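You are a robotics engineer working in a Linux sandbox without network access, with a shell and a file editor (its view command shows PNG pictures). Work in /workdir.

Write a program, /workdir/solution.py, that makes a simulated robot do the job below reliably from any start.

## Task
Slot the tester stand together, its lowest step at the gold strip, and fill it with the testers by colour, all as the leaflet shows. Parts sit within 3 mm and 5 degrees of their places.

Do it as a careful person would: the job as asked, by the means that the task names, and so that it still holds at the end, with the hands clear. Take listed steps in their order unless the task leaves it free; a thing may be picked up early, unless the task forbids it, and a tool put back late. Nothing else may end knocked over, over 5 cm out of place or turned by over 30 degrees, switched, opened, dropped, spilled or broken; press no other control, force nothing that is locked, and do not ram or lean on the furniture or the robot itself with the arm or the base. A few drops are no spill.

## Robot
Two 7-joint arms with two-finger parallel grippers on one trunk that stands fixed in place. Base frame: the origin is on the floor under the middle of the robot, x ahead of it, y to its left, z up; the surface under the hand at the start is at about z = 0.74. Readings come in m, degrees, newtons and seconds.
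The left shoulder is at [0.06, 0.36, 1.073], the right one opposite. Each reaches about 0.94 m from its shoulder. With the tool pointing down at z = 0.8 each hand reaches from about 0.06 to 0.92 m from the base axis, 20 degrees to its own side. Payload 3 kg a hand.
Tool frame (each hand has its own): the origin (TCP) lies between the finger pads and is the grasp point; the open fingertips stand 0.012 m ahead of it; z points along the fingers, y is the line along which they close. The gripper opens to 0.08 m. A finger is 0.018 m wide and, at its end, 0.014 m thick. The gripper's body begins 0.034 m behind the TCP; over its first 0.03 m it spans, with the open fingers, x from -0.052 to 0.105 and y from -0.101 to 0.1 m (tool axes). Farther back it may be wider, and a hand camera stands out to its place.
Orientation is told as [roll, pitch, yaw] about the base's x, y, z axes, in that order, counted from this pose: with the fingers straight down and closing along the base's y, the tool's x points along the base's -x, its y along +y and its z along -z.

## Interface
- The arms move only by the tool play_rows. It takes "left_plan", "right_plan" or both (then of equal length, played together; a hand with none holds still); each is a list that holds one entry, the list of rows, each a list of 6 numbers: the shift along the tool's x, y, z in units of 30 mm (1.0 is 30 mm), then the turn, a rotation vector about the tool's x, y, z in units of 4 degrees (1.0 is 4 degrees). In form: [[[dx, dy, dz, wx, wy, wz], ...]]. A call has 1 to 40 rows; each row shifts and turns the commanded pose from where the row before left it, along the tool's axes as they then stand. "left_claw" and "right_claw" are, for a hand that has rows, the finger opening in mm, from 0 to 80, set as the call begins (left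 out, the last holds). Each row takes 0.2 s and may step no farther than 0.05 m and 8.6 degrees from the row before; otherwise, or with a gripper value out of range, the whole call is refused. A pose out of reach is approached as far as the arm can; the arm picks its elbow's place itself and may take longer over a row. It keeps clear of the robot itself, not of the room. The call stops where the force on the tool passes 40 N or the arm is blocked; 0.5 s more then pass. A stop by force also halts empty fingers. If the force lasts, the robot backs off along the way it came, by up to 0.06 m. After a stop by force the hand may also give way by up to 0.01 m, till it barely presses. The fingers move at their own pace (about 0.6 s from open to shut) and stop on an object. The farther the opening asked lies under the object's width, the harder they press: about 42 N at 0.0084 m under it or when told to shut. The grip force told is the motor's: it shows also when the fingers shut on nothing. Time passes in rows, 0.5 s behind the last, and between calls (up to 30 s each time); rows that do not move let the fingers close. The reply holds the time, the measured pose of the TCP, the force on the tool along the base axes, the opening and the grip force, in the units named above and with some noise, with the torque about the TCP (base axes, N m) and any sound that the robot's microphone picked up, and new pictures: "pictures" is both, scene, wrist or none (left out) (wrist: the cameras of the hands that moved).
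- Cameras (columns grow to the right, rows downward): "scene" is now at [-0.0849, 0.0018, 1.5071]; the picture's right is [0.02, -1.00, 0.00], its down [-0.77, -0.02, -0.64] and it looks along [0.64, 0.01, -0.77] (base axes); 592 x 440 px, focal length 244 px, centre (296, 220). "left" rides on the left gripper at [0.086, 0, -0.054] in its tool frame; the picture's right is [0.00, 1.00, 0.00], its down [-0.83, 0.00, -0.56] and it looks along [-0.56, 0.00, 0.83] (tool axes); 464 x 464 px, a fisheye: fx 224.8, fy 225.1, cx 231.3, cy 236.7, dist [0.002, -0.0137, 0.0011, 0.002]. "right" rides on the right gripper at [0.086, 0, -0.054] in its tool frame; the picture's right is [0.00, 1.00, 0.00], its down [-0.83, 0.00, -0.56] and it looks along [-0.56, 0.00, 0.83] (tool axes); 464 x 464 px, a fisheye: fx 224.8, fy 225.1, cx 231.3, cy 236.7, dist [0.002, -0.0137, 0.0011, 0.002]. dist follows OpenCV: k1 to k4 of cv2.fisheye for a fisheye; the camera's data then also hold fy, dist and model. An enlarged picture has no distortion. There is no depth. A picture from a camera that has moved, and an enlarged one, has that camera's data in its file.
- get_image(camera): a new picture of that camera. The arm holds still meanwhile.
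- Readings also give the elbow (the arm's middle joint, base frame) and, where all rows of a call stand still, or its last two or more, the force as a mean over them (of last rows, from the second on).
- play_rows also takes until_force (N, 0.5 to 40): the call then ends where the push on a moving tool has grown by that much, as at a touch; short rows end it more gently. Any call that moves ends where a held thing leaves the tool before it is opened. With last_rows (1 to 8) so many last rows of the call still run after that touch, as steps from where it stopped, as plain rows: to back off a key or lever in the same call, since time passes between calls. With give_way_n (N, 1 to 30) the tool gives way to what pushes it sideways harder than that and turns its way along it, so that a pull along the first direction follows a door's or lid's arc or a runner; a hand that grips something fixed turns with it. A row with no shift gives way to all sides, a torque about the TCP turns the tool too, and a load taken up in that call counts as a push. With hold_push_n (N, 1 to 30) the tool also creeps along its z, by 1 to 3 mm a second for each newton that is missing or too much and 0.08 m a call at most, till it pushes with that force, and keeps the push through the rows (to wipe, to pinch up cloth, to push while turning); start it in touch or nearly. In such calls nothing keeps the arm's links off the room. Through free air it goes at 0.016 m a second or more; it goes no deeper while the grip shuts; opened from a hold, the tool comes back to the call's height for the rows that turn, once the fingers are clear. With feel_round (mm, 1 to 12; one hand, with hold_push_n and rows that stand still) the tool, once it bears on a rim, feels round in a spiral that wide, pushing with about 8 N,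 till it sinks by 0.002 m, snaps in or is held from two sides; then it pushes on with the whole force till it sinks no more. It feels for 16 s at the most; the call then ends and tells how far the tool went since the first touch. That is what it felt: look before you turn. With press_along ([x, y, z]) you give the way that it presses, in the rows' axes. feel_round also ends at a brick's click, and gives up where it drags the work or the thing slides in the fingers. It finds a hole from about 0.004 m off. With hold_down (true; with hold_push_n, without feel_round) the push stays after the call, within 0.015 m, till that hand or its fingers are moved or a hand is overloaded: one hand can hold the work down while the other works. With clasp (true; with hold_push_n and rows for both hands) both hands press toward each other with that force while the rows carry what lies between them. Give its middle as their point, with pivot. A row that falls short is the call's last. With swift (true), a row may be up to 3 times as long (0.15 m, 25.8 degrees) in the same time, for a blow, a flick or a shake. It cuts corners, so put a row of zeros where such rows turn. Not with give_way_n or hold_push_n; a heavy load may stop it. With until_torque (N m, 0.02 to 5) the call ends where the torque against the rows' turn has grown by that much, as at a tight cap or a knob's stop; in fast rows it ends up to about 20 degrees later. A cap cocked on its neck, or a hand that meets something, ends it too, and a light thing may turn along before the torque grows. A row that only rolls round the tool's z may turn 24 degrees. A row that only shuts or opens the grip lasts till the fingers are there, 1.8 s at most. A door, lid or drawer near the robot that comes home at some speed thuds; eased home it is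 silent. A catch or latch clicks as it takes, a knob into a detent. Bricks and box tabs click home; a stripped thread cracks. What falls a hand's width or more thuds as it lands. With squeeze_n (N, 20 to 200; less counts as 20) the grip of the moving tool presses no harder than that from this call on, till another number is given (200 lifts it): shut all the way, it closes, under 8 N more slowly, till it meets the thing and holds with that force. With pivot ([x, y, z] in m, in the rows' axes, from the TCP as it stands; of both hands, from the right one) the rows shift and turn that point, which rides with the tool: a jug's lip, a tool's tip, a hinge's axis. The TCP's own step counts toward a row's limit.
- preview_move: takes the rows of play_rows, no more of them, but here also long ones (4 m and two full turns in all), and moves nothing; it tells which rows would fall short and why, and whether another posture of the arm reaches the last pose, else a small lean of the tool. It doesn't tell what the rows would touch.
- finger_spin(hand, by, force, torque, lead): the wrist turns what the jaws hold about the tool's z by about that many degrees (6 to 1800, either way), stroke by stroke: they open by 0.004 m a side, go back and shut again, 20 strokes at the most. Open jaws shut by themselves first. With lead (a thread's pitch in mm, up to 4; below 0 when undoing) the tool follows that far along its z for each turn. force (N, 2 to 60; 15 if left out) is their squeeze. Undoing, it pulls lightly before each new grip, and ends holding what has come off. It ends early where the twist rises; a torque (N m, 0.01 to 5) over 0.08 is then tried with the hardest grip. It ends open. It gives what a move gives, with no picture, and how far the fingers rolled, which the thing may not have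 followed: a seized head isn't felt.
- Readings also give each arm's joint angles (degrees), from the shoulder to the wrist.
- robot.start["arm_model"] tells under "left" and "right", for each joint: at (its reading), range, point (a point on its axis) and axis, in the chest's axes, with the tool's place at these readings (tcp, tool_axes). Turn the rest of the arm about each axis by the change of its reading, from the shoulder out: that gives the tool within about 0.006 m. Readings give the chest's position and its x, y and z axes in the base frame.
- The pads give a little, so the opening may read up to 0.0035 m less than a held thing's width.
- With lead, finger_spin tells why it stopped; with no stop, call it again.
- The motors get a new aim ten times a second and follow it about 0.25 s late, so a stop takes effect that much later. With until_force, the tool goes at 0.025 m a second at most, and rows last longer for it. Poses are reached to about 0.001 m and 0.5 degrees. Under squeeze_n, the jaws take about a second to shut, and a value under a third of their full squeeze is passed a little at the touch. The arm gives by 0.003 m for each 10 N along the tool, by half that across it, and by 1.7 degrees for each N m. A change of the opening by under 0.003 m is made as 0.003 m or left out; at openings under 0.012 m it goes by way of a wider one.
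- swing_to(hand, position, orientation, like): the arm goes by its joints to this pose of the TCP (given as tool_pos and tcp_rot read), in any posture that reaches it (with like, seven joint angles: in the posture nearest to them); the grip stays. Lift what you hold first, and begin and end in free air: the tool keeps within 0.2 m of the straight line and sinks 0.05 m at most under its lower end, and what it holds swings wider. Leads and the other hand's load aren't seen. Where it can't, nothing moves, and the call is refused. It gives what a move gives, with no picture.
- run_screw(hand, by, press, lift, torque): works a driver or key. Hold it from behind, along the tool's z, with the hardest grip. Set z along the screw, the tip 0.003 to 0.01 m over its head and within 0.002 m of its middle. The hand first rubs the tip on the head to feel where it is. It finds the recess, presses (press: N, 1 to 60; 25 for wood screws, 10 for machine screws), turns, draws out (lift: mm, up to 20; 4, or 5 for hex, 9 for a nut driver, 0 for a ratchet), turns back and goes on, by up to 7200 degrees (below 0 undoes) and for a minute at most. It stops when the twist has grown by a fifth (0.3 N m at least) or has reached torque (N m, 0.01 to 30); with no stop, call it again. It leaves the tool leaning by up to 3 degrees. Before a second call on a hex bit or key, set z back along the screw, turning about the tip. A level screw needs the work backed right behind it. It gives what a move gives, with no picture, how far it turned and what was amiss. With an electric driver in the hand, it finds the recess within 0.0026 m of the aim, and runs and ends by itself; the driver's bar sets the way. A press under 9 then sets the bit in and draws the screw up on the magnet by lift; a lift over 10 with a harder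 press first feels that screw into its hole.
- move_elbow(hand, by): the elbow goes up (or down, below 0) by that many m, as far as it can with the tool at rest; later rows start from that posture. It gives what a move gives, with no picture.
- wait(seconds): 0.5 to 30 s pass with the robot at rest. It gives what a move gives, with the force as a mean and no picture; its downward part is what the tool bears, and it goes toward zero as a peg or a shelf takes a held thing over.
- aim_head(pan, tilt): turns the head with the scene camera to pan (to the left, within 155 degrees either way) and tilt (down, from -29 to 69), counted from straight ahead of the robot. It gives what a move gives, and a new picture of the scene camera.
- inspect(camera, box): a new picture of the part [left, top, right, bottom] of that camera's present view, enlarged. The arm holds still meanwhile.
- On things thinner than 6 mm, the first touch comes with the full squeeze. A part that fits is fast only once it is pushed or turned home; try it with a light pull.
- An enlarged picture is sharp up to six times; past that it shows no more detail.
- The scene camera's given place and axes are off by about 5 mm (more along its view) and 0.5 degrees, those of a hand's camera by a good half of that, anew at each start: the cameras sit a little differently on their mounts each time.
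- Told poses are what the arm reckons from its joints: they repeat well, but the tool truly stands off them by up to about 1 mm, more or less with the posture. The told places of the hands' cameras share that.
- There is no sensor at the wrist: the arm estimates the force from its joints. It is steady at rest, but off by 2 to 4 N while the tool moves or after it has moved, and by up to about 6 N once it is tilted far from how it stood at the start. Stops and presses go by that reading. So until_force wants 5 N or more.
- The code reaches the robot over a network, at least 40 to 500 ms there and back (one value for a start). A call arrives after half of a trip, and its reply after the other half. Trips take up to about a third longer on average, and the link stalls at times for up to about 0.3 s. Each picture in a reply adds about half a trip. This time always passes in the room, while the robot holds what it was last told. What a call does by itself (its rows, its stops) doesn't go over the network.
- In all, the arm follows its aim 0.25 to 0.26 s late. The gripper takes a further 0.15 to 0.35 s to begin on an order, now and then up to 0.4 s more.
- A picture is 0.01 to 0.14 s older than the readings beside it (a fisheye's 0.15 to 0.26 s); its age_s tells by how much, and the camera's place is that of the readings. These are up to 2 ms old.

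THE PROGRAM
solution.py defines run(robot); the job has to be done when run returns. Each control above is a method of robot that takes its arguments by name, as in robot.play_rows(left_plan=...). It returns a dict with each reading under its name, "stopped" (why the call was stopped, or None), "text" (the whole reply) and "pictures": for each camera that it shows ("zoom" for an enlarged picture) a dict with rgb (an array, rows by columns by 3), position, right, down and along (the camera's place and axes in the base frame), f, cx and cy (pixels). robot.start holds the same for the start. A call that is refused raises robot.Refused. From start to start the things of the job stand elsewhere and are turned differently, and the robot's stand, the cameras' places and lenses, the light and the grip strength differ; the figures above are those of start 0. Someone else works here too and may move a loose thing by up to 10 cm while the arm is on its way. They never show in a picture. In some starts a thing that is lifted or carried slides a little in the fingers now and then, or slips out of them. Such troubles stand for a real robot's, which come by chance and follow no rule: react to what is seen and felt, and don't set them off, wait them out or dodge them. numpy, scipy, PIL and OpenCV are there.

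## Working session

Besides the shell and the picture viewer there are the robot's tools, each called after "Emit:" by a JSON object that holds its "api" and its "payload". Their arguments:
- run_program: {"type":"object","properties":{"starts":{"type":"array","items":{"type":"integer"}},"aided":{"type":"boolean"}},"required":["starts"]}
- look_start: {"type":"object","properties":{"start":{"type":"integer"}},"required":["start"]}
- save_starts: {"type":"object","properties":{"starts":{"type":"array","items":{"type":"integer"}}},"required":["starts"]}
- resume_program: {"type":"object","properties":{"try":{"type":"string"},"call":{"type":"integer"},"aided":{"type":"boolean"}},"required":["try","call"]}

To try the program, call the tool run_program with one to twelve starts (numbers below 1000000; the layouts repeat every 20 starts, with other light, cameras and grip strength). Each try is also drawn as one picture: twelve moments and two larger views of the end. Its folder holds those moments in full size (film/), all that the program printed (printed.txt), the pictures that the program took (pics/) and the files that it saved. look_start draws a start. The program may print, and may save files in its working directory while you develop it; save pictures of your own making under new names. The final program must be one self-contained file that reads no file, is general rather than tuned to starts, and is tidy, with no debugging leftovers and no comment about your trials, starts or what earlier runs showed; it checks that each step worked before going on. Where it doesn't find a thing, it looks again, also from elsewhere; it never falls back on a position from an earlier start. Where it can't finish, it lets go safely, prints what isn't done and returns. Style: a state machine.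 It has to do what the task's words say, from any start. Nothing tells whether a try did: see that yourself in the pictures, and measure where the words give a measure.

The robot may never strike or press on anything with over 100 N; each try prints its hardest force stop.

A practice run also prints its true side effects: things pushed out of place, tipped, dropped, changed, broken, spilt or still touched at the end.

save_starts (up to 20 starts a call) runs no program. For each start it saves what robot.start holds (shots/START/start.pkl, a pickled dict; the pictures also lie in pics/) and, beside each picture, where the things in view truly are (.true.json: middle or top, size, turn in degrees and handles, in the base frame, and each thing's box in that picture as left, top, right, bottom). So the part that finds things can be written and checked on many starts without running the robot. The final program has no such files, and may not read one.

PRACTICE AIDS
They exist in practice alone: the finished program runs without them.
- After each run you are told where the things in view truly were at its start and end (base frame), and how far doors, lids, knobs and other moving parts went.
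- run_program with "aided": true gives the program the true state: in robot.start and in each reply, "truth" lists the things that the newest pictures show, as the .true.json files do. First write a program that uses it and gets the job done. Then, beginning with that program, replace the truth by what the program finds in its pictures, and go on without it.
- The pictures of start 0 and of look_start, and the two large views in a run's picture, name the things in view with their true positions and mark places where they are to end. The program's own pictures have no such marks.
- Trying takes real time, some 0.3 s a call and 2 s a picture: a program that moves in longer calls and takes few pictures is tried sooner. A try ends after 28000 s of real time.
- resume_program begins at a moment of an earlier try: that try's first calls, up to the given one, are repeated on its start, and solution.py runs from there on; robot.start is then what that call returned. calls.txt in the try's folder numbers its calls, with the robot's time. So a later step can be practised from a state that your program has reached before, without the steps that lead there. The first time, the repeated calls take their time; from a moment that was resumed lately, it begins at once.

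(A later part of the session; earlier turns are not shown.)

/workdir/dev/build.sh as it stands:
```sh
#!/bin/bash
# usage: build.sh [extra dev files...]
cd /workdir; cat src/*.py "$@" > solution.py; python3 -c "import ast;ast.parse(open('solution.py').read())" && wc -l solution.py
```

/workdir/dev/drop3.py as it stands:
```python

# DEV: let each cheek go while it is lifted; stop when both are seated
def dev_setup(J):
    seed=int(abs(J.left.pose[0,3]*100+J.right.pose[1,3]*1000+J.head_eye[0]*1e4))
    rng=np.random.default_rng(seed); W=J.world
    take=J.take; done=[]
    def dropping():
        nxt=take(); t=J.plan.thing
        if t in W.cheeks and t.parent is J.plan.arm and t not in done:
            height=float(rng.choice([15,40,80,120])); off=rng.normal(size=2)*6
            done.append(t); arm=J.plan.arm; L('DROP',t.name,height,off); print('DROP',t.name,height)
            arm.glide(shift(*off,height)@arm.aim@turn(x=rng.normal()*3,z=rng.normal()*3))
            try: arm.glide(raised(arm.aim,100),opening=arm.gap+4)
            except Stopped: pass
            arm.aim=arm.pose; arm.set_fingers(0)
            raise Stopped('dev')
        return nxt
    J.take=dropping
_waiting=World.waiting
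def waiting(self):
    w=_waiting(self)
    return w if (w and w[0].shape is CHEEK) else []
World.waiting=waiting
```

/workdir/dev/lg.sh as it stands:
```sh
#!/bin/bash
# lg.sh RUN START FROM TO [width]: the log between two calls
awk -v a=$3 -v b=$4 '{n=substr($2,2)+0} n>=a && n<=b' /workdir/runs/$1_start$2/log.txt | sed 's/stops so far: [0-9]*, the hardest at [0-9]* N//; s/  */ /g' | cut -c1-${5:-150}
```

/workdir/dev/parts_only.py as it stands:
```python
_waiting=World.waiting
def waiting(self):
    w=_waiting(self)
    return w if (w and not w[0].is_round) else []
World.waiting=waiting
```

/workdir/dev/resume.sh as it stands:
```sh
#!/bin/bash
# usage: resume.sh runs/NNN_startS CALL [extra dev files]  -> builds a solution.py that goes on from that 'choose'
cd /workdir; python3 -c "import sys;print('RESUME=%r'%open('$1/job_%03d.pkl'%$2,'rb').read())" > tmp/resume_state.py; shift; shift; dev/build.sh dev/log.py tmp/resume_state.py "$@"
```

```bash
cd /workdir; dev/lg.sh 060 11 161 215 150 | grep -v "fit \|LOOK\|SIDE"
```

```text
320.7 #161 STATE choose
320.7 #161 STATE search
323.0 #162 play_ l 1 [ 591.4 193.9 1009.3] [ 0.3 -0.2 -21.5] F [-3.1 -0.8 -1. ] gap 0.0 
323.9 #163 play_ r 1 [ 359.9 -600.1 1129.6] [ 0.1 -27.9 42.1] F [ 0.7 -0.5 -0.5] gap 5.9 
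326.0 #164 swing l 0 [ 601.5 281.3 1004.9] [ -0.2 10.1 -66.4] F [-1.3 1.3 -0.4] gap 0.0 
327.1 #165 play_ l 2 [ 601.4 281.3 1006. ] [ -0.2 10.1 -66.3] F [-1.5 1.5 -0.4] gap 0.0 
330.6 #166 swing l 0 [ 612.2 97.1 1005.9] [ 0. 10. 32.7] F [-2.4 -1.3 -0.8] gap 0.0 
331.7 #167 play_ l 2 [ 612.3 97.1 1005.8] [-0.1 10. 32.6] F [-2.3 -1.4 -0.8] gap 0.0 
336.9 #168 swing l 0 [ 360. 600.5 1130.1] [ -0.4 -28.1 -71.8] F [-4.4 -1.5 -1.4] gap 0.0 
338.1 #170 SEATED middle shelf q 0.30 h 0.1
338.1 #170 DROPPED middle shelf True [501.8 243. 796.2 117.2 114.9 -21.4]
338.1 #170 STATE choose
338.1 #170 STATE take middle shelf left turn 0 grip [3] seating False
356.1 #171 swing l 0 [501.6 243.8 870.2] [ 0.2 -20.7 -90.9] F [-1.9 -0.3 -2.6] gap 0.0 
358.2 #172 play_ l 3 {'left_claw': 68.0} [501.5 243.8 870.1] [ 0.2 -20.7 -90.9] F [-1.9 -0.5 -2.4] gap 68.0 
360.0 #173 play_ l 3 [502.5 244. 833.7] [ 0.1 -20.8 -91.1] F [-3.6 -1.2 -2.1] gap 68.0 
362.2 #174 play_ l 1 {'until_force': 10} [502.5 243.6 797.8] [ 0.1 -20.8 -91. ] F [-2.5 -0.8 -2.4] gap 68.0 
364.0 #175 play_ l 1 {'left_claw': 0.0} [502.5 243.7 797.8] [ 0.1 -20.7 -91.1] F [-2.3 -0.4 -2.4] gap 53.8 
365.3 #176 play_ l 3 [502.3 243.9 822.9] [ 0.1 -20.7 -91. ] F [-1.4 0.2 -1.6] gap 53.8 
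365.3 #176 STATE choose
365.3 #176 STATE lay_down
366.9 #177 play_ l 1 [502.7 243.6 849.6] [ 0.1 -20.7 -91.1] F [-2.3 -0.8 -2.4] gap 53.8 
369.5 #178 swing l 0 [ 359.8 600.1 1129.6] [ -0.1 -27.8 -41.8] F [-3.8 0.1 -3.1] gap 53.8 
371.9 #179 swing r 0 [ 565.4 -549.5 905. ] [ 0. -20. 0.2] F [0.1 0. 0.2] gap 5.9 
373.0 #180 play_ r 2 [ 565.2 -549.8 905.1] [ 0. -20. 0.2] F [0.1 0. 0.2] gap 5.9 
374.4 #181 play_ r 3 [ 565.2 -550.1 871.4] [ 0.1 -20.4 -0.3] F [ 1.3 0.3 -0.7] gap 5.9 
377.0 #182 play_ r 2 {'until_force': 9} [ 565. -550.7 828.9] [ -0.1 -20.5 -0.3] F [-1.2 0.6 5. ] gap 5.9 
379.2 #183 play_ r 1 {'right_claw': 9.0} [ 565.1 -550.6 828.9] [ -0.1 -20.5 -0.3] F [ 0.2 0.6 -0.7] gap 9.8 
380.6 #184 play_ r 3 [ 565. -550. 880.2] [ -0.1 -20.5 -0.2] F [-0.3 -0.2 -0.5] gap 9.8 
380.6 #184 STATE choose
380.6 #184 STATE hand_over
383.3 #185 swing r 0 [ 359.9 -599.9 1130. ] [ -0.1 -27.8 72.1] F [ 0.8 -0.4 -0.6] gap 9.8 
384.5 #186 play_ l 1 [ 359.6 600.2 1150.3] [ -0.1 -27.8 -41.9] F [-2.7 -2. -2. ] gap 53.8 
388.0 #187 swing l 0 [ 490.2 421.9 1283.6] [-20.6 -59.1 -18.9] F [-2.2 -1.4 -2.8] gap 53.8 
391.1 #188 swing l 0 [ 469.6 1.5 1150.6] [-90.1 0. -0.1] F [-1.4 -1.3 -2.5] gap 53.8 
392.8 #189 play_ l 5 [ 469.9 2. 1019.7] [-90.1 -0.1 -0.1] F [ 0.1 -2.6 -1.9] gap 53.8 
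395.6 #190 swing r 0 [ 470. -136.6 1019.5] [165.6 -90. -75.6] F [ 0.4 -2.3 -0.3] gap 9.8 
397.1 #191 play_ r 4 {'right_claw': 35.0} [ 470.2 -76.5 1019.1] [132.7 -90. -42.7] F [ 1. -1.6 0. ] gap 34.7 
398.4 #192 play_ r 2 [ 470.4 -55.7 1020. ] [-47. -89.3 137. ] F [ 1. -1.2 1.6] gap 34.7 
400.5 #193 play_ r 1 {'until_force': 10} [ 470.1 -19.3 1019.9] [-44.3 -89.3 134.3] F [ 1.9 -0.8 0.5] gap 34.7 
401.9 #194 play_ r 1 {'right_claw': 0.0} [ 470.3 -19.4 1020. ] [-40.9 -89.4 130.9] F [ 1.7 -0.5 1.1] gap 25.5 
403.1 #195 play_ l 1 {'left_claw': 78.0} [ 470. 1.9 1019.7] [-90.1 -0.1 -0.1] F [ 0.5 -1.4 -0.1] gap 77.8 
404.5 #196 play_ l 3 [ 469.7 101.8 1020.4] [-90. -0.1 0. ] F [-1.8 -1.2 -2.9] gap 77.8 
407.6 #197 swing l 0 [ 493.3 410.2 1211. ] [-18.5 -65.5 -43.1] F [-3.7 0.4 -2.3] gap 77.8 
410.7 #198 swing l 0 [ 359.9 600.2 1129.9] [ 0.2 -28.1 -72.1] F [-3.2 -2. -0.9] gap 77.8 
410.7 #198 STATE choose
410.7 #198 STATE put middle shelf right turn 0 grip [0] seating True
410.7 #199 REFUSED swing_to it found no way there; nothing moved
416.7 #200 play_ r 24 [563.3 76.2 999.7] [-0.1 -0.3 -1.3] F [ 0.8 -0.2 -0.8] gap 25.5 
417.9 #201 play_ r 2 [562.8 76.5 999.7] [ 0. -0.2 -1.2] F [ 0.2 -0.4 -0.8] gap 25.5 
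420.1 #202 play_ r 5 [561.9 74.2 880.5] [ 0.3 -0.5 -1.2] F [ 0.1 -0.3 -0.8] gap 25.5 
421.6 #203 play_ r 1 {'until_force': 9} [561. 73.9 860.5] [ 0.3 -0.4 -1.2] F [ 0.9 -0.6 -0.9] gap 25.5 
422.8 #204 play_ r 2 [561. 73.9 860.7] [ 0.3 -0.4 -1.2] F [ 1.1 -0.6 -0.8] gap 25.5 
424.8 #205 play_ r 2 [561.3 73.9 853.7] [ 0.3 -0.4 -1.2] F [ 1. -0.5 -0.6] gap 25.5 
426.3 #206 play_ r 1 {'until_force': 14} [561.6 74.2 836.3] [ 0.3 -0.4 -1.3] F [-1.1 -0.5 4.6] gap 25.5 
427.4 #207 play_ r 2 [561.6 74.2 836.3] [ 0.3 -0.4 -1.3] F [-1.1 -0.3 4.3] gap 25.5 
427.4 #207 SLIDE middle shelf r True end-home [0.5 0.1 0. ] miss 0.4 fails 2
429.7 #208 play_ r 1 {'right_claw': 34.5} [561.7 74.1 836.2] [ 0.3 -0.4 -1.3] F [ 0.5 0.5 -0.6] gap 34.4 
429.7 #208 STATE check
431.4 #209 play_ r 5 [561.1 74. 888.6] [ 0.3 -0.4 -1.3] F [ 0.5 -0.1 -1.4] gap 34.4 
431.4 #209 SEATED middle shelf q 0.91 h 1.2
431.4 #209 STATE choose
431.4 #209 STATE take top shelf left turn 180 grip [0] seating True
434.9 #210 swing r 0 [ 598.1 -376.2 1033. ] [12.4 0. 32.3] F [ 2.1 1.2 -0.5] gap 34.4 
437.9 #211 swing r 0 [ 360. -600.3 1129.9] [ 0. -27.9 72.1] F [ 1. -0.5 0.8] gap 34.4 
440.6 #212 swing l 0 [566. 260.9 859.9] [ 0.1 0.1 -88.5] F [-2.4 -1.8 -0.3] gap 77.8 
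442.3 #213 play_ l 3 {'left_claw': 35.0} [565.9 261.2 860. ] [ 0.1 0. -88.4] F [-2.4 -1.7 -0.3] gap 35.3 
444.3 #214 play_ l 4 [566.4 260.1 793.3] [ 0. 0. -88.5] F [-2.7 -1.4 1. ] gap 35.3 
446.5 #215 play_ l 1 {'until_force': 10} [566.7 259.9 757.3] [ 0.1 0. -88.5] F [-2.5 -1.2 0.4] gap 35.3 
```

View /workdir/runs/060_start11/film.png

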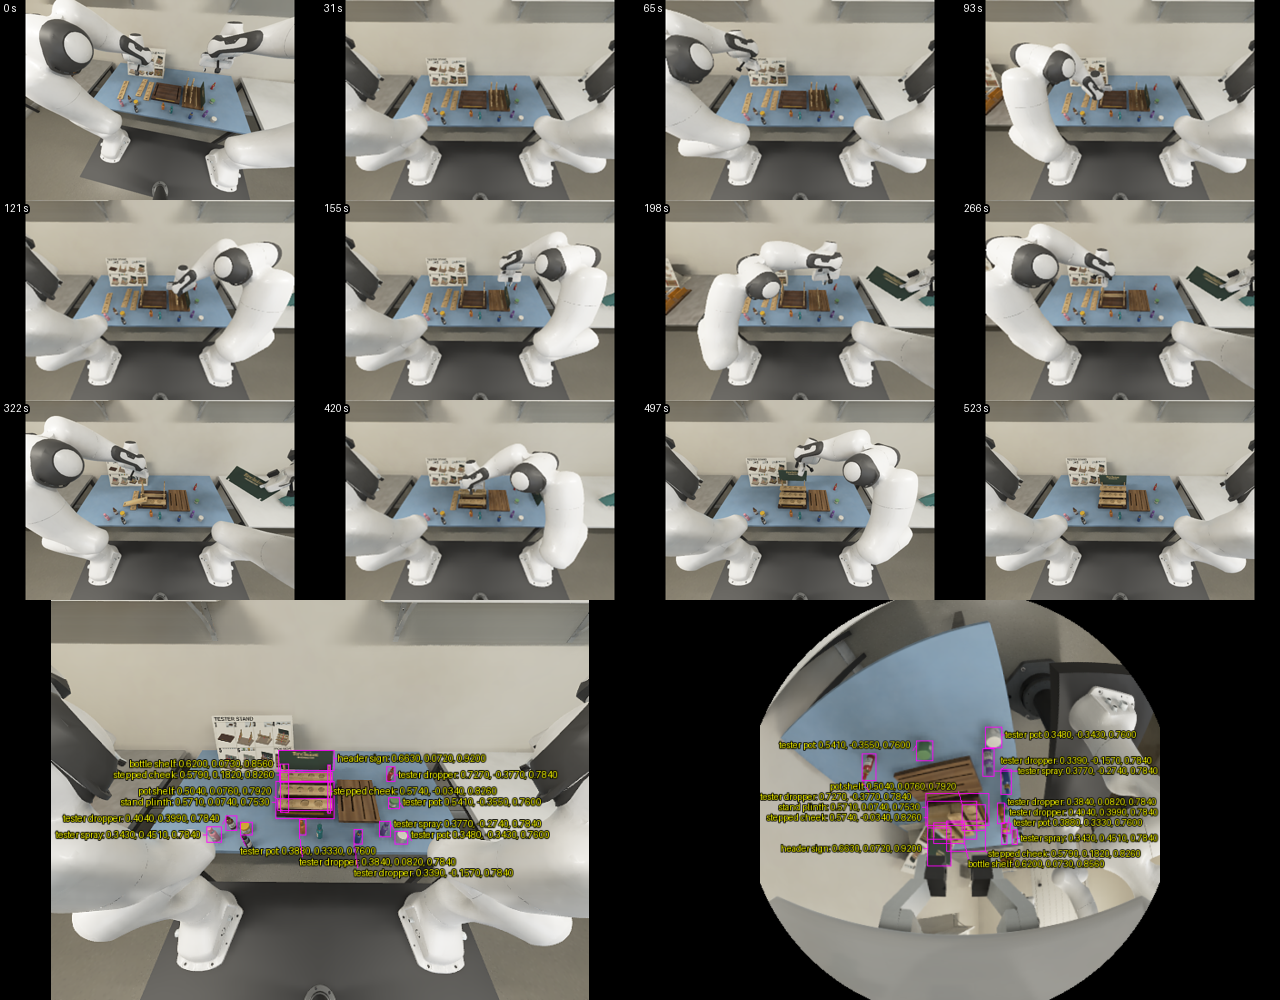

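```bash
cd /workdir; for d in runs/053_* runs/054_* runs/048_start320 runs/042_start321 runs/050_start340 runs/056_start364; do echo $d $(grep -h "DROP header\|DROPPED header" $d/log.txt | sed 's/  */ /g' | cut -c1-100 | tr '\n' '|'); done; python3 - <<'EOF'
import cv2,glob,numpy as np
ims=[]
for d in sorted(glob.glob('/workdir/runs/054_*'))+['/workdir/runs/016_start84','/workdir/runs/048_start320']:
    f=sorted(glob.glob(d+'/film/*'))
    im=cv2.imread(d+'/film.png')[400:600,960:1280][20:140,60:260]
    im=cv2.resize(im,(400,240),interpolation=cv2.INTER_CUBIC)
    g=cv2.imread([x for x in f if x.endswith('png') or x.endswith('jpg')][11])
    h,w=g.shape[:2]; im=cv2.resize(g[int(h*.28):int(h*.62),int(w*.3):int(w*.78)],(400,210),interpolation=cv2.INTER_CUBIC)
    cv2.putText(im,d[-12:],(4,16),0,.5,(0,0,255),1); ims.append(im)
cv2.imwrite('/workdir/tmp/m.jpg',np.vstack([np.hstack(ims[i:i+4]) for i in (0,4)]))
EOF
```

```text
runs/053_start8 117.0 #62 DROPPED header sign True [ 605.2 -398.1 763.5 -69.3 -3.9 1.5]|
runs/054_start0
runs/054_start11
runs/054_start14
runs/054_start17
runs/054_start2
runs/054_start3
runs/048_start320 289.2 #135 DROPPED header sign True [ 676.4 -341.6 767.8 -4. -138.6 110.4]|
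runs/042_start321 200.8 #120 DROPPED header sign True [ 711. -284.7 754.8 3.6 4.1 16.3]|
runs/050_start340 191.1 #89 DROPPED header sign True [ 677. -342.4 749.7 -5.6 -2.1 179.4]|
runs/056_start364 162.0 #89 DROPPED header sign True [ 588.7 -415.5 754.7 -4.8 3.8 -1.2]|
```

View /workdir/tmp/m.jpg

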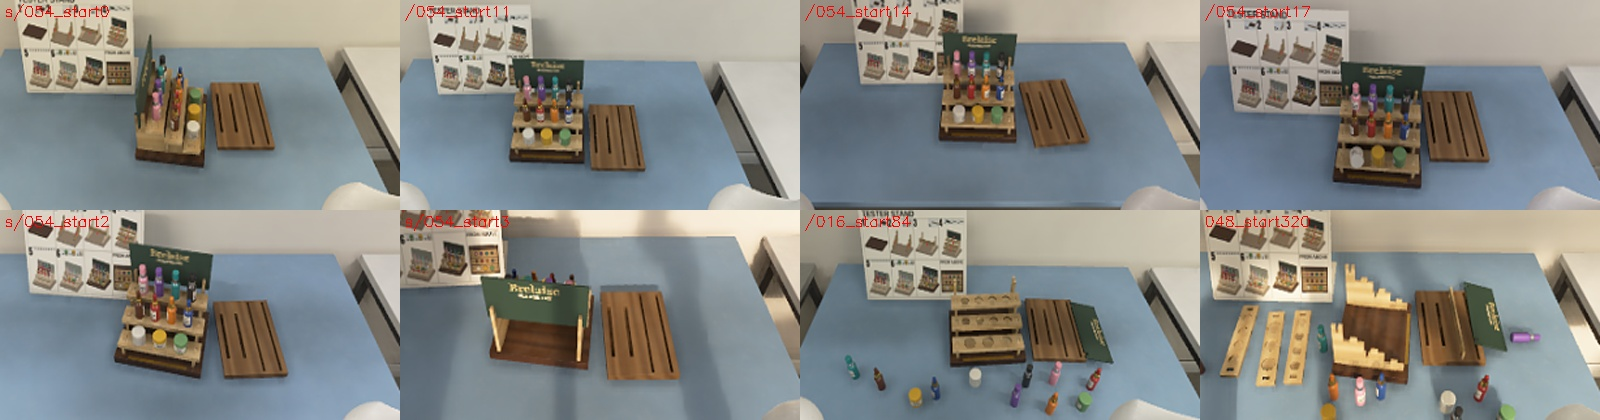

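```bash
cd /workdir; for d in runs/052_*; do echo $d $(grep -h "DROP header\|DROPPED header" $d/log.txt | sed 's/  */ /g' | cut -c1-100 | tr '\n' '|'); done; python3 - <<'EOF'
import cv2,glob,numpy as np
ims=[]
for d in sorted(glob.glob('/workdir/runs/052_*'))+['/workdir/runs/053_start8','/workdir/runs/042_start321']:
    f=sorted(glob.glob(d+'/film/*'))
    g=cv2.imread([x for x in f if x.endswith('png') or x.endswith('jpg')][11])
    h,w=g.shape[:2]; im=cv2.resize(g[int(h*.28):int(h*.62),int(w*.4):int(w*.88)],(400,210),interpolation=cv2.INTER_CUBIC)
    cv2.putText(im,d[-12:],(4,16),0,.5,(0,0,255),1); ims.append(im)
cv2.imwrite('/workdir/tmp/m.jpg',np.vstack([np.hstack(ims[i:i+4]) for i in (0,4)]))
EOF
```

```text
runs/052_start0 63.2 #26 DROP header sign 40.0 [1.4 2.2]| 80.5 #39 DROPPED header sign True [ 640.3 -344.2 761.2 -0.3 -0.3 -2.5]|
runs/052_start2 68.7 #26 DROP header sign 15.0 [0.3 9. ]| 89.9 #39 DROPPED header sign True [ 596.4 -330. 763.6 85.8 0.9 1.7]|
runs/052_start3 89.4 #31 DROP header sign 15.0 [-7.7 -3.2]|112.1 #44 DROPPED header sign True [ 580.3 -285.7 753.9 -4.5 -0.8 -179.7]|
runs/052_start4 61.6 #26 DROP header sign 80.0 [-3.5 1.4]| 79.6 #39 DROPPED header sign True [ 628.6 -411.4 760.6 -0.4 -0.2 1.3]|
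runs/052_start5 62.8 #27 DROP header sign 15.0 [-11.7 13. ]| 81.1 #40 DROPPED header sign True [ 613.1 -378.1 762.4 -68.9 -2. 2.2]|
runs/052_start8 62.0 #26 DROP header sign 80.0 [7.2 1.5]| 79.7 #39 DROPPED header sign True [ 599.9 -375.9 765. -2.4 -138.4 113.2]|
```

View /workdir/tmp/m.jpg

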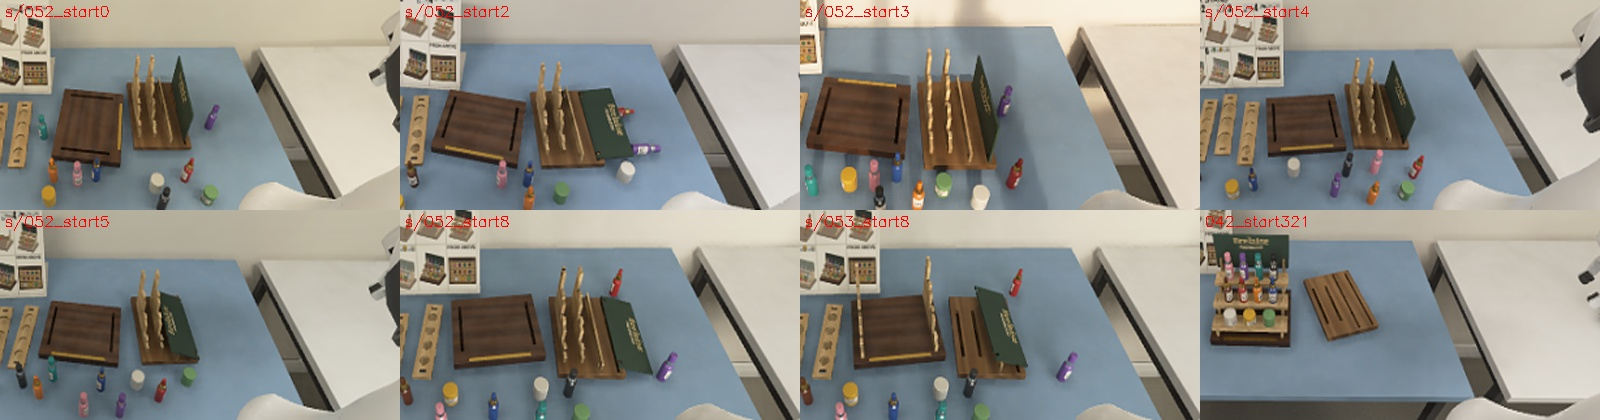

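```bash
cd /workdir; grep -n " 216\.\| 230\." runs/059_start8/calls.txt; ls runs/059_start8/job_1[0-3]*; dev/resume.sh runs/059_start8 112 dev/parts_only.py; grep -n " 189\." runs/059_start8/calls.txt; sed -n '108,113p' runs/059_start8/calls.txt
```

```text
118:118 216.2 s play_rows
126:126 230.3 s play_rows
runs/059_start8/job_103.pkl
runs/059_start8/job_112.pkl
runs/059_start8/job_118.pkl
runs/059_start8/job_126.pkl
2364 solution.py
111:111 189.6 s aim_head
112:112 189.7 s inspect
108 184.8 s swing_to
109 185.8 s play_rows
110 188.5 s swing_to
111 189.6 s aim_head
112 189.7 s inspect
113 207.9 s swing_to
```

Emit:
{"api": "resume_program", "payload": {"try": "runs/059_start8", "call": 112, "aided": true}}

```text
start 8: the program ran to its end; ended at 404 s after 137 calls; force stops 0; side effects: none; picture: runs/061_start8/film.png
truly, at the start (base frame, m): stand plinth middle [0.613, -0.032, 0.753], turned -84.0 degrees; stepped cheek middle [0.596, -0.229, 0.82], turned -1.0 degrees; stepped cheek middle [0.595, -0.279, 0.82], turned -1.0 degrees; cross brace middle [0.594, -0.329, 0.766], turned -1.0 degrees; header sign middle [0.593, -0.379, 0.801], turned -1.0 degrees; tester pot middle [0.419, -0.149, 0.76], turned 37.0 degrees; tester pot middle [0.405, 0.095, 0.76], turned -83.0 degrees; tester pot middle [0.348, -0.245, 0.76], turned 59.0 degrees; pot shelf middle [0.551, 0.276, 0.746], turned 0.0 degrees; tester dropper middle [0.401, 0.212, 0.784], turned 150.0 degrees; tester dropper middle [0.765, -0.443, 0.784], turned 167.0 degrees; tester dropper middle [0.367, 0.348, 0.784], turned 18.0 degrees; tester dropper middle [0.36, -0.02, 0.784], turned 141.0 degrees; bottle shelf middle [0.586, 0.175, 0.746], turned -3.0 degrees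; tester spray middle [0.333, 0.112, 0.784], turned -16.0 degrees; tester spray middle [0.464, -0.501, 0.784], turned -48.0 degrees
truly, at the end (base frame, m): stand plinth middle [0.613, -0.032, 0.753], turned -84.0 degrees; stepped cheek middle [0.608, 0.076, 0.826], turned 6.0 degrees; stepped cheek middle [0.629, -0.139, 0.826], turned 6.0 degrees; cross brace middle [0.623, -0.031, 0.797], turned 96.0 degrees; header sign middle [0.705, -0.023, 0.92], turned 96.0 degrees; tester pot middle [0.419, -0.149, 0.76], turned 37.0 degrees; tester pot middle [0.405, 0.095, 0.76], turned -83.0 degrees; tester pot middle [0.348, -0.245, 0.76], turned 59.0 degrees; pot shelf middle [0.546, -0.039, 0.792], turned 96.0 degrees; tester dropper middle [0.401, 0.212, 0.784], turned 150.0 degrees; tester dropper middle [0.765, -0.443, 0.784], turned 167.0 degrees; tester dropper middle [0.367, 0.348, 0.784], turned 18.0 degrees; tester dropper middle [0.36, -0.02, 0.784], turned 141.0 degrees; bottle shelf middle [0.661, -0.027, 0.856], turned 96.0 degrees; tester spray middle [0.333, 0.112, 0.784], turned -16.0 degrees; tester spray middle [0.464, -0.501, 0.784], turned -48.0 degrees
Not done: pink spray, purple spray, teal spray, black spray, brown dropper, red dropper, orange dropper, blue dropper, white pot, yellow pot, green pot
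```

```bash
cd /workdir; dev/lg.sh 061 8 112 160 130 | grep -v "fit \|LOOK\|SIDE" | head -60; dev/build.sh dev/log.py dev/drop3.py
```

```text
189.7 #112 STATE choose
189.7 #112 STATE take cross brace right turn 180 grip [3] seating False
194.4 #113 swing r 0 [ 536.8 -360.7 860. ] [ 0.5 -0.1 12.5] F [-0.4 -0.4 0.1] gap 0.0 
196.0 #114 play_ r 3 {'right_claw': 54.0} [ 536.8 -360.8 859.9] [ 0.5 -0.1 12.5] F [-0.8 -0.5 0.2] gap 54.4 
197.8 #115 play_ r 4 [ 536.7 -361.5 808.3] [ 0.5 -0.1 12.5] F [-0.4 2.3 0.1] gap 54.4 
199.9 #116 play_ r 1 {'until_force': 10} [ 537.1 -361.8 772.7] [ 0.5 -0.1 12.5] F [-0.9 1.7 0.6] gap 54.4 
201.6 #117 play_ r 1 {'right_claw': 0.0} [ 537.1 -361.8 772.7] [ 0.5 -0.1 12.5] F [-0.9 1.6 0.5] gap 38.9 
202.8 #118 play_ r 3 [ 537. -361.4 797. ] [ 0.5 0. 12.5] F [-1.7 2.9 -1.1] gap 38.9 
202.8 #118 STATE choose
202.8 #118 STATE lay_down
204.2 #119 play_ r 1 [ 536.5 -361.4 825.1] [ 0.5 0. 12.5] F [-1.2 1.9 -0.6] gap 38.9 
207.2 #120 swing r 0 [ 359.7 -599.8 1130.4] [ 0. -28.2 41.9] F [0.3 0.8 0.8] gap 38.9 
209.6 #121 swing l 0 [565.4 574.7 904.9] [ -0.1 -19.8 0.1] F [ 1. 0.8 -0.2] gap 5.8 
210.5 #122 play_ l 2 [565. 574.9 905.4] [ -0.1 -19.8 0.1] F [ 0.7 0.9 -0.3] gap 5.8 
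211.8 #123 play_ l 3 [566.1 574.4 871.3] [ -0.1 -19.9 0. ] F [ 0. 0.5 -0.4] gap 5.8 
214.3 #124 play_ l 2 {'until_force': 9} [565.8 574.6 827.1] [ -0.1 -20. 0. ] F [ 0.5 -0.5 2.5] gap 5.8 
215.6 #125 play_ l 1 {'left_claw': 9.0} [565.9 574.4 824.9] [ -0.1 -19.5 0. ] F [ 1. -1. 0.4] gap 9.7 
216.8 #126 play_ l 3 [565.9 574.1 879.6] [ -0.1 -19.4 0. ] F [ 1.1 1.5 -0.9] gap 9.7 
216.8 #126 STATE choose
216.8 #126 STATE hand_over
217.6 #127 play_ l 1 [566.1 574.4 900. ] [ -0.1 -19.4 0. ] F [ 0.9 1.3 -0.7] gap 9.7 
220.3 #128 swing l 0 [ 359.9 600.1 1130.3] [ 0.1 -28.1 -72. ] F [ 1.3 1.9 -1. ] gap 9.7 
220.3 #129 REFUSED swing_to it found no way there; nothing moved
226.4 #130 play_ r 27 [ 436. -63. 1040.] [-89.9 -0.1 70.1] F [-1.4 1.8 -2.8] gap 38.9 
227.6 #131 play_ r 3 [ 436. -63. 1039.9] [-89.9 -0.1 70.1] F [-0.8 2.1 -3.4] gap 38.9 
232.8 #134 swing l 0 [ 485.5 47.4 1150.8] [ -0.1 0.5 -110.6] F [-0.5 0.6 -0.8] gap 9.7 
234.2 #135 play_ l 4 {'left_claw': 24.0} [ 485.7 48.1 1090.8] [ -0.1 0.4 -110.5] F [0.5 0.3 0.1] gap 23.8 
235.4 #136 play_ l 2 [ 486.1 46.5 1087.5] [ -0.1 0.5 -110.5] F [0.4 0.2 0.2] gap 23.8 
237.4 #137 play_ l 1 {'until_force': 10} [ 486.3 47.3 1050.9] [ -0.1 0.5 -110.5] F [-0.1 -0.2 0.8] gap 23.8 
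238.6 #138 play_ l 1 {'left_claw': 0.0} [ 486.3 47.3 1051. ] [ 0. 0.5 -110.5] F [ 0. -0.2 0.8] gap 5.8 
239.6 #139 play_ r 1 {'right_claw': 64.0} [ 436. -63. 1039.9] [-89.8 -0.1 70. ] F [-0.8 2.7 -1.9] gap 63.8 
240.8 #140 play_ r 3 [ 342.1 -28.6 1039.6] [-89.8 -0.1 70.2] F [ 0.2 0.4 -2.5] gap 63.8 
242.0 #141 play_ r 1 [ 342.5 -28.4 1074.6] [-89.6 0. 70.1] F [ 1.4 1.5 -2.3] gap 63.8 
246.0 #142 swing r 0 [ 420.1 -180. 1075.1] [ 0. -27.9 71.9] F [-1.2 1.6 0.8] gap 63.8 
248.1 #143 swing r 0 [ 359.6 -600. 1129.6] [ -0.1 -28. 72.1] F [-1.1 1.8 0.4] gap 63.8 
248.1 #143 STATE choose
248.1 #143 STATE put cross brace left turn 0 grip [0] seating True
249.9 #144 swing l 0 [619. 19.1 899.4] [ 0.2 0.1 -84.7] F [-0.6 0. -0.4] gap 5.8 
250.9 #145 play_ l 2 [619. 20.2 899.3] [ 0. 0. -84.6] F [-0.1 -0.1 -0.1] gap 5.8 
250.9 #145 SEATED left cheek q 0.71 h 0.7
250.9 #145 SEATED right cheek q 0.81 h 1.0
254.6 #148 play_ l 2 [617.8 18.9 884.2] [ 0. 0.6 -84.6] F [-0.4 0.4 -0.2] gap 5.8 
256.0 #149 play_ l 1 {'until_force': 9} [617.7 18.8 863.5] [ 0. 0.6 -84.6] F [0.4 0.4 0.5] gap 5.8 
257.0 #150 play_ l 2 [617.7 18.8 863.6] [ 0. 0.6 -84.6] F [0.5 0.4 0.4] gap 5.8 
257.0 #150 SEATED left cheek q 0.71 h 1.2
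257.0 #150 SEATED right cheek q 0.70 h 0.5
260.7 #153 play_ l 2 [618. 18.7 856.1] [ 0. 0.5 -84.6] F [0. 1.2 0.2] gap 5.8 
263.2 #154 play_ l 2 {'until_force': 9} [617.8 18.5 808.9] [ 0. 0.6 -84.6] F [-0.3 0.6 1.9] gap 5.8 
264.2 #155 play_ l 2 [617.9 18.5 808.9] [ 0. 0.6 -84.6] F [0.2 0.3 2.3] gap 5.8 
265.4 #157 SLIDE cross brace l True end-home [-0.1 -0.3 -1.3] miss -0.6 fails 2
267.4 #158 play_ l 1 {'left_claw': 14.0} [617.8 19. 807.8] [ 0. 0.6 -84.6] F [0.3 0.8 0. ] gap 13.7 
267.4 #158 STATE check
268.9 #159 play_ l 5 [618.1 18.6 863. ] [ 0. 0.6 -84.6] F [ 1.2 0.7 -0.9] gap 13.7 
2381 solution.py
```

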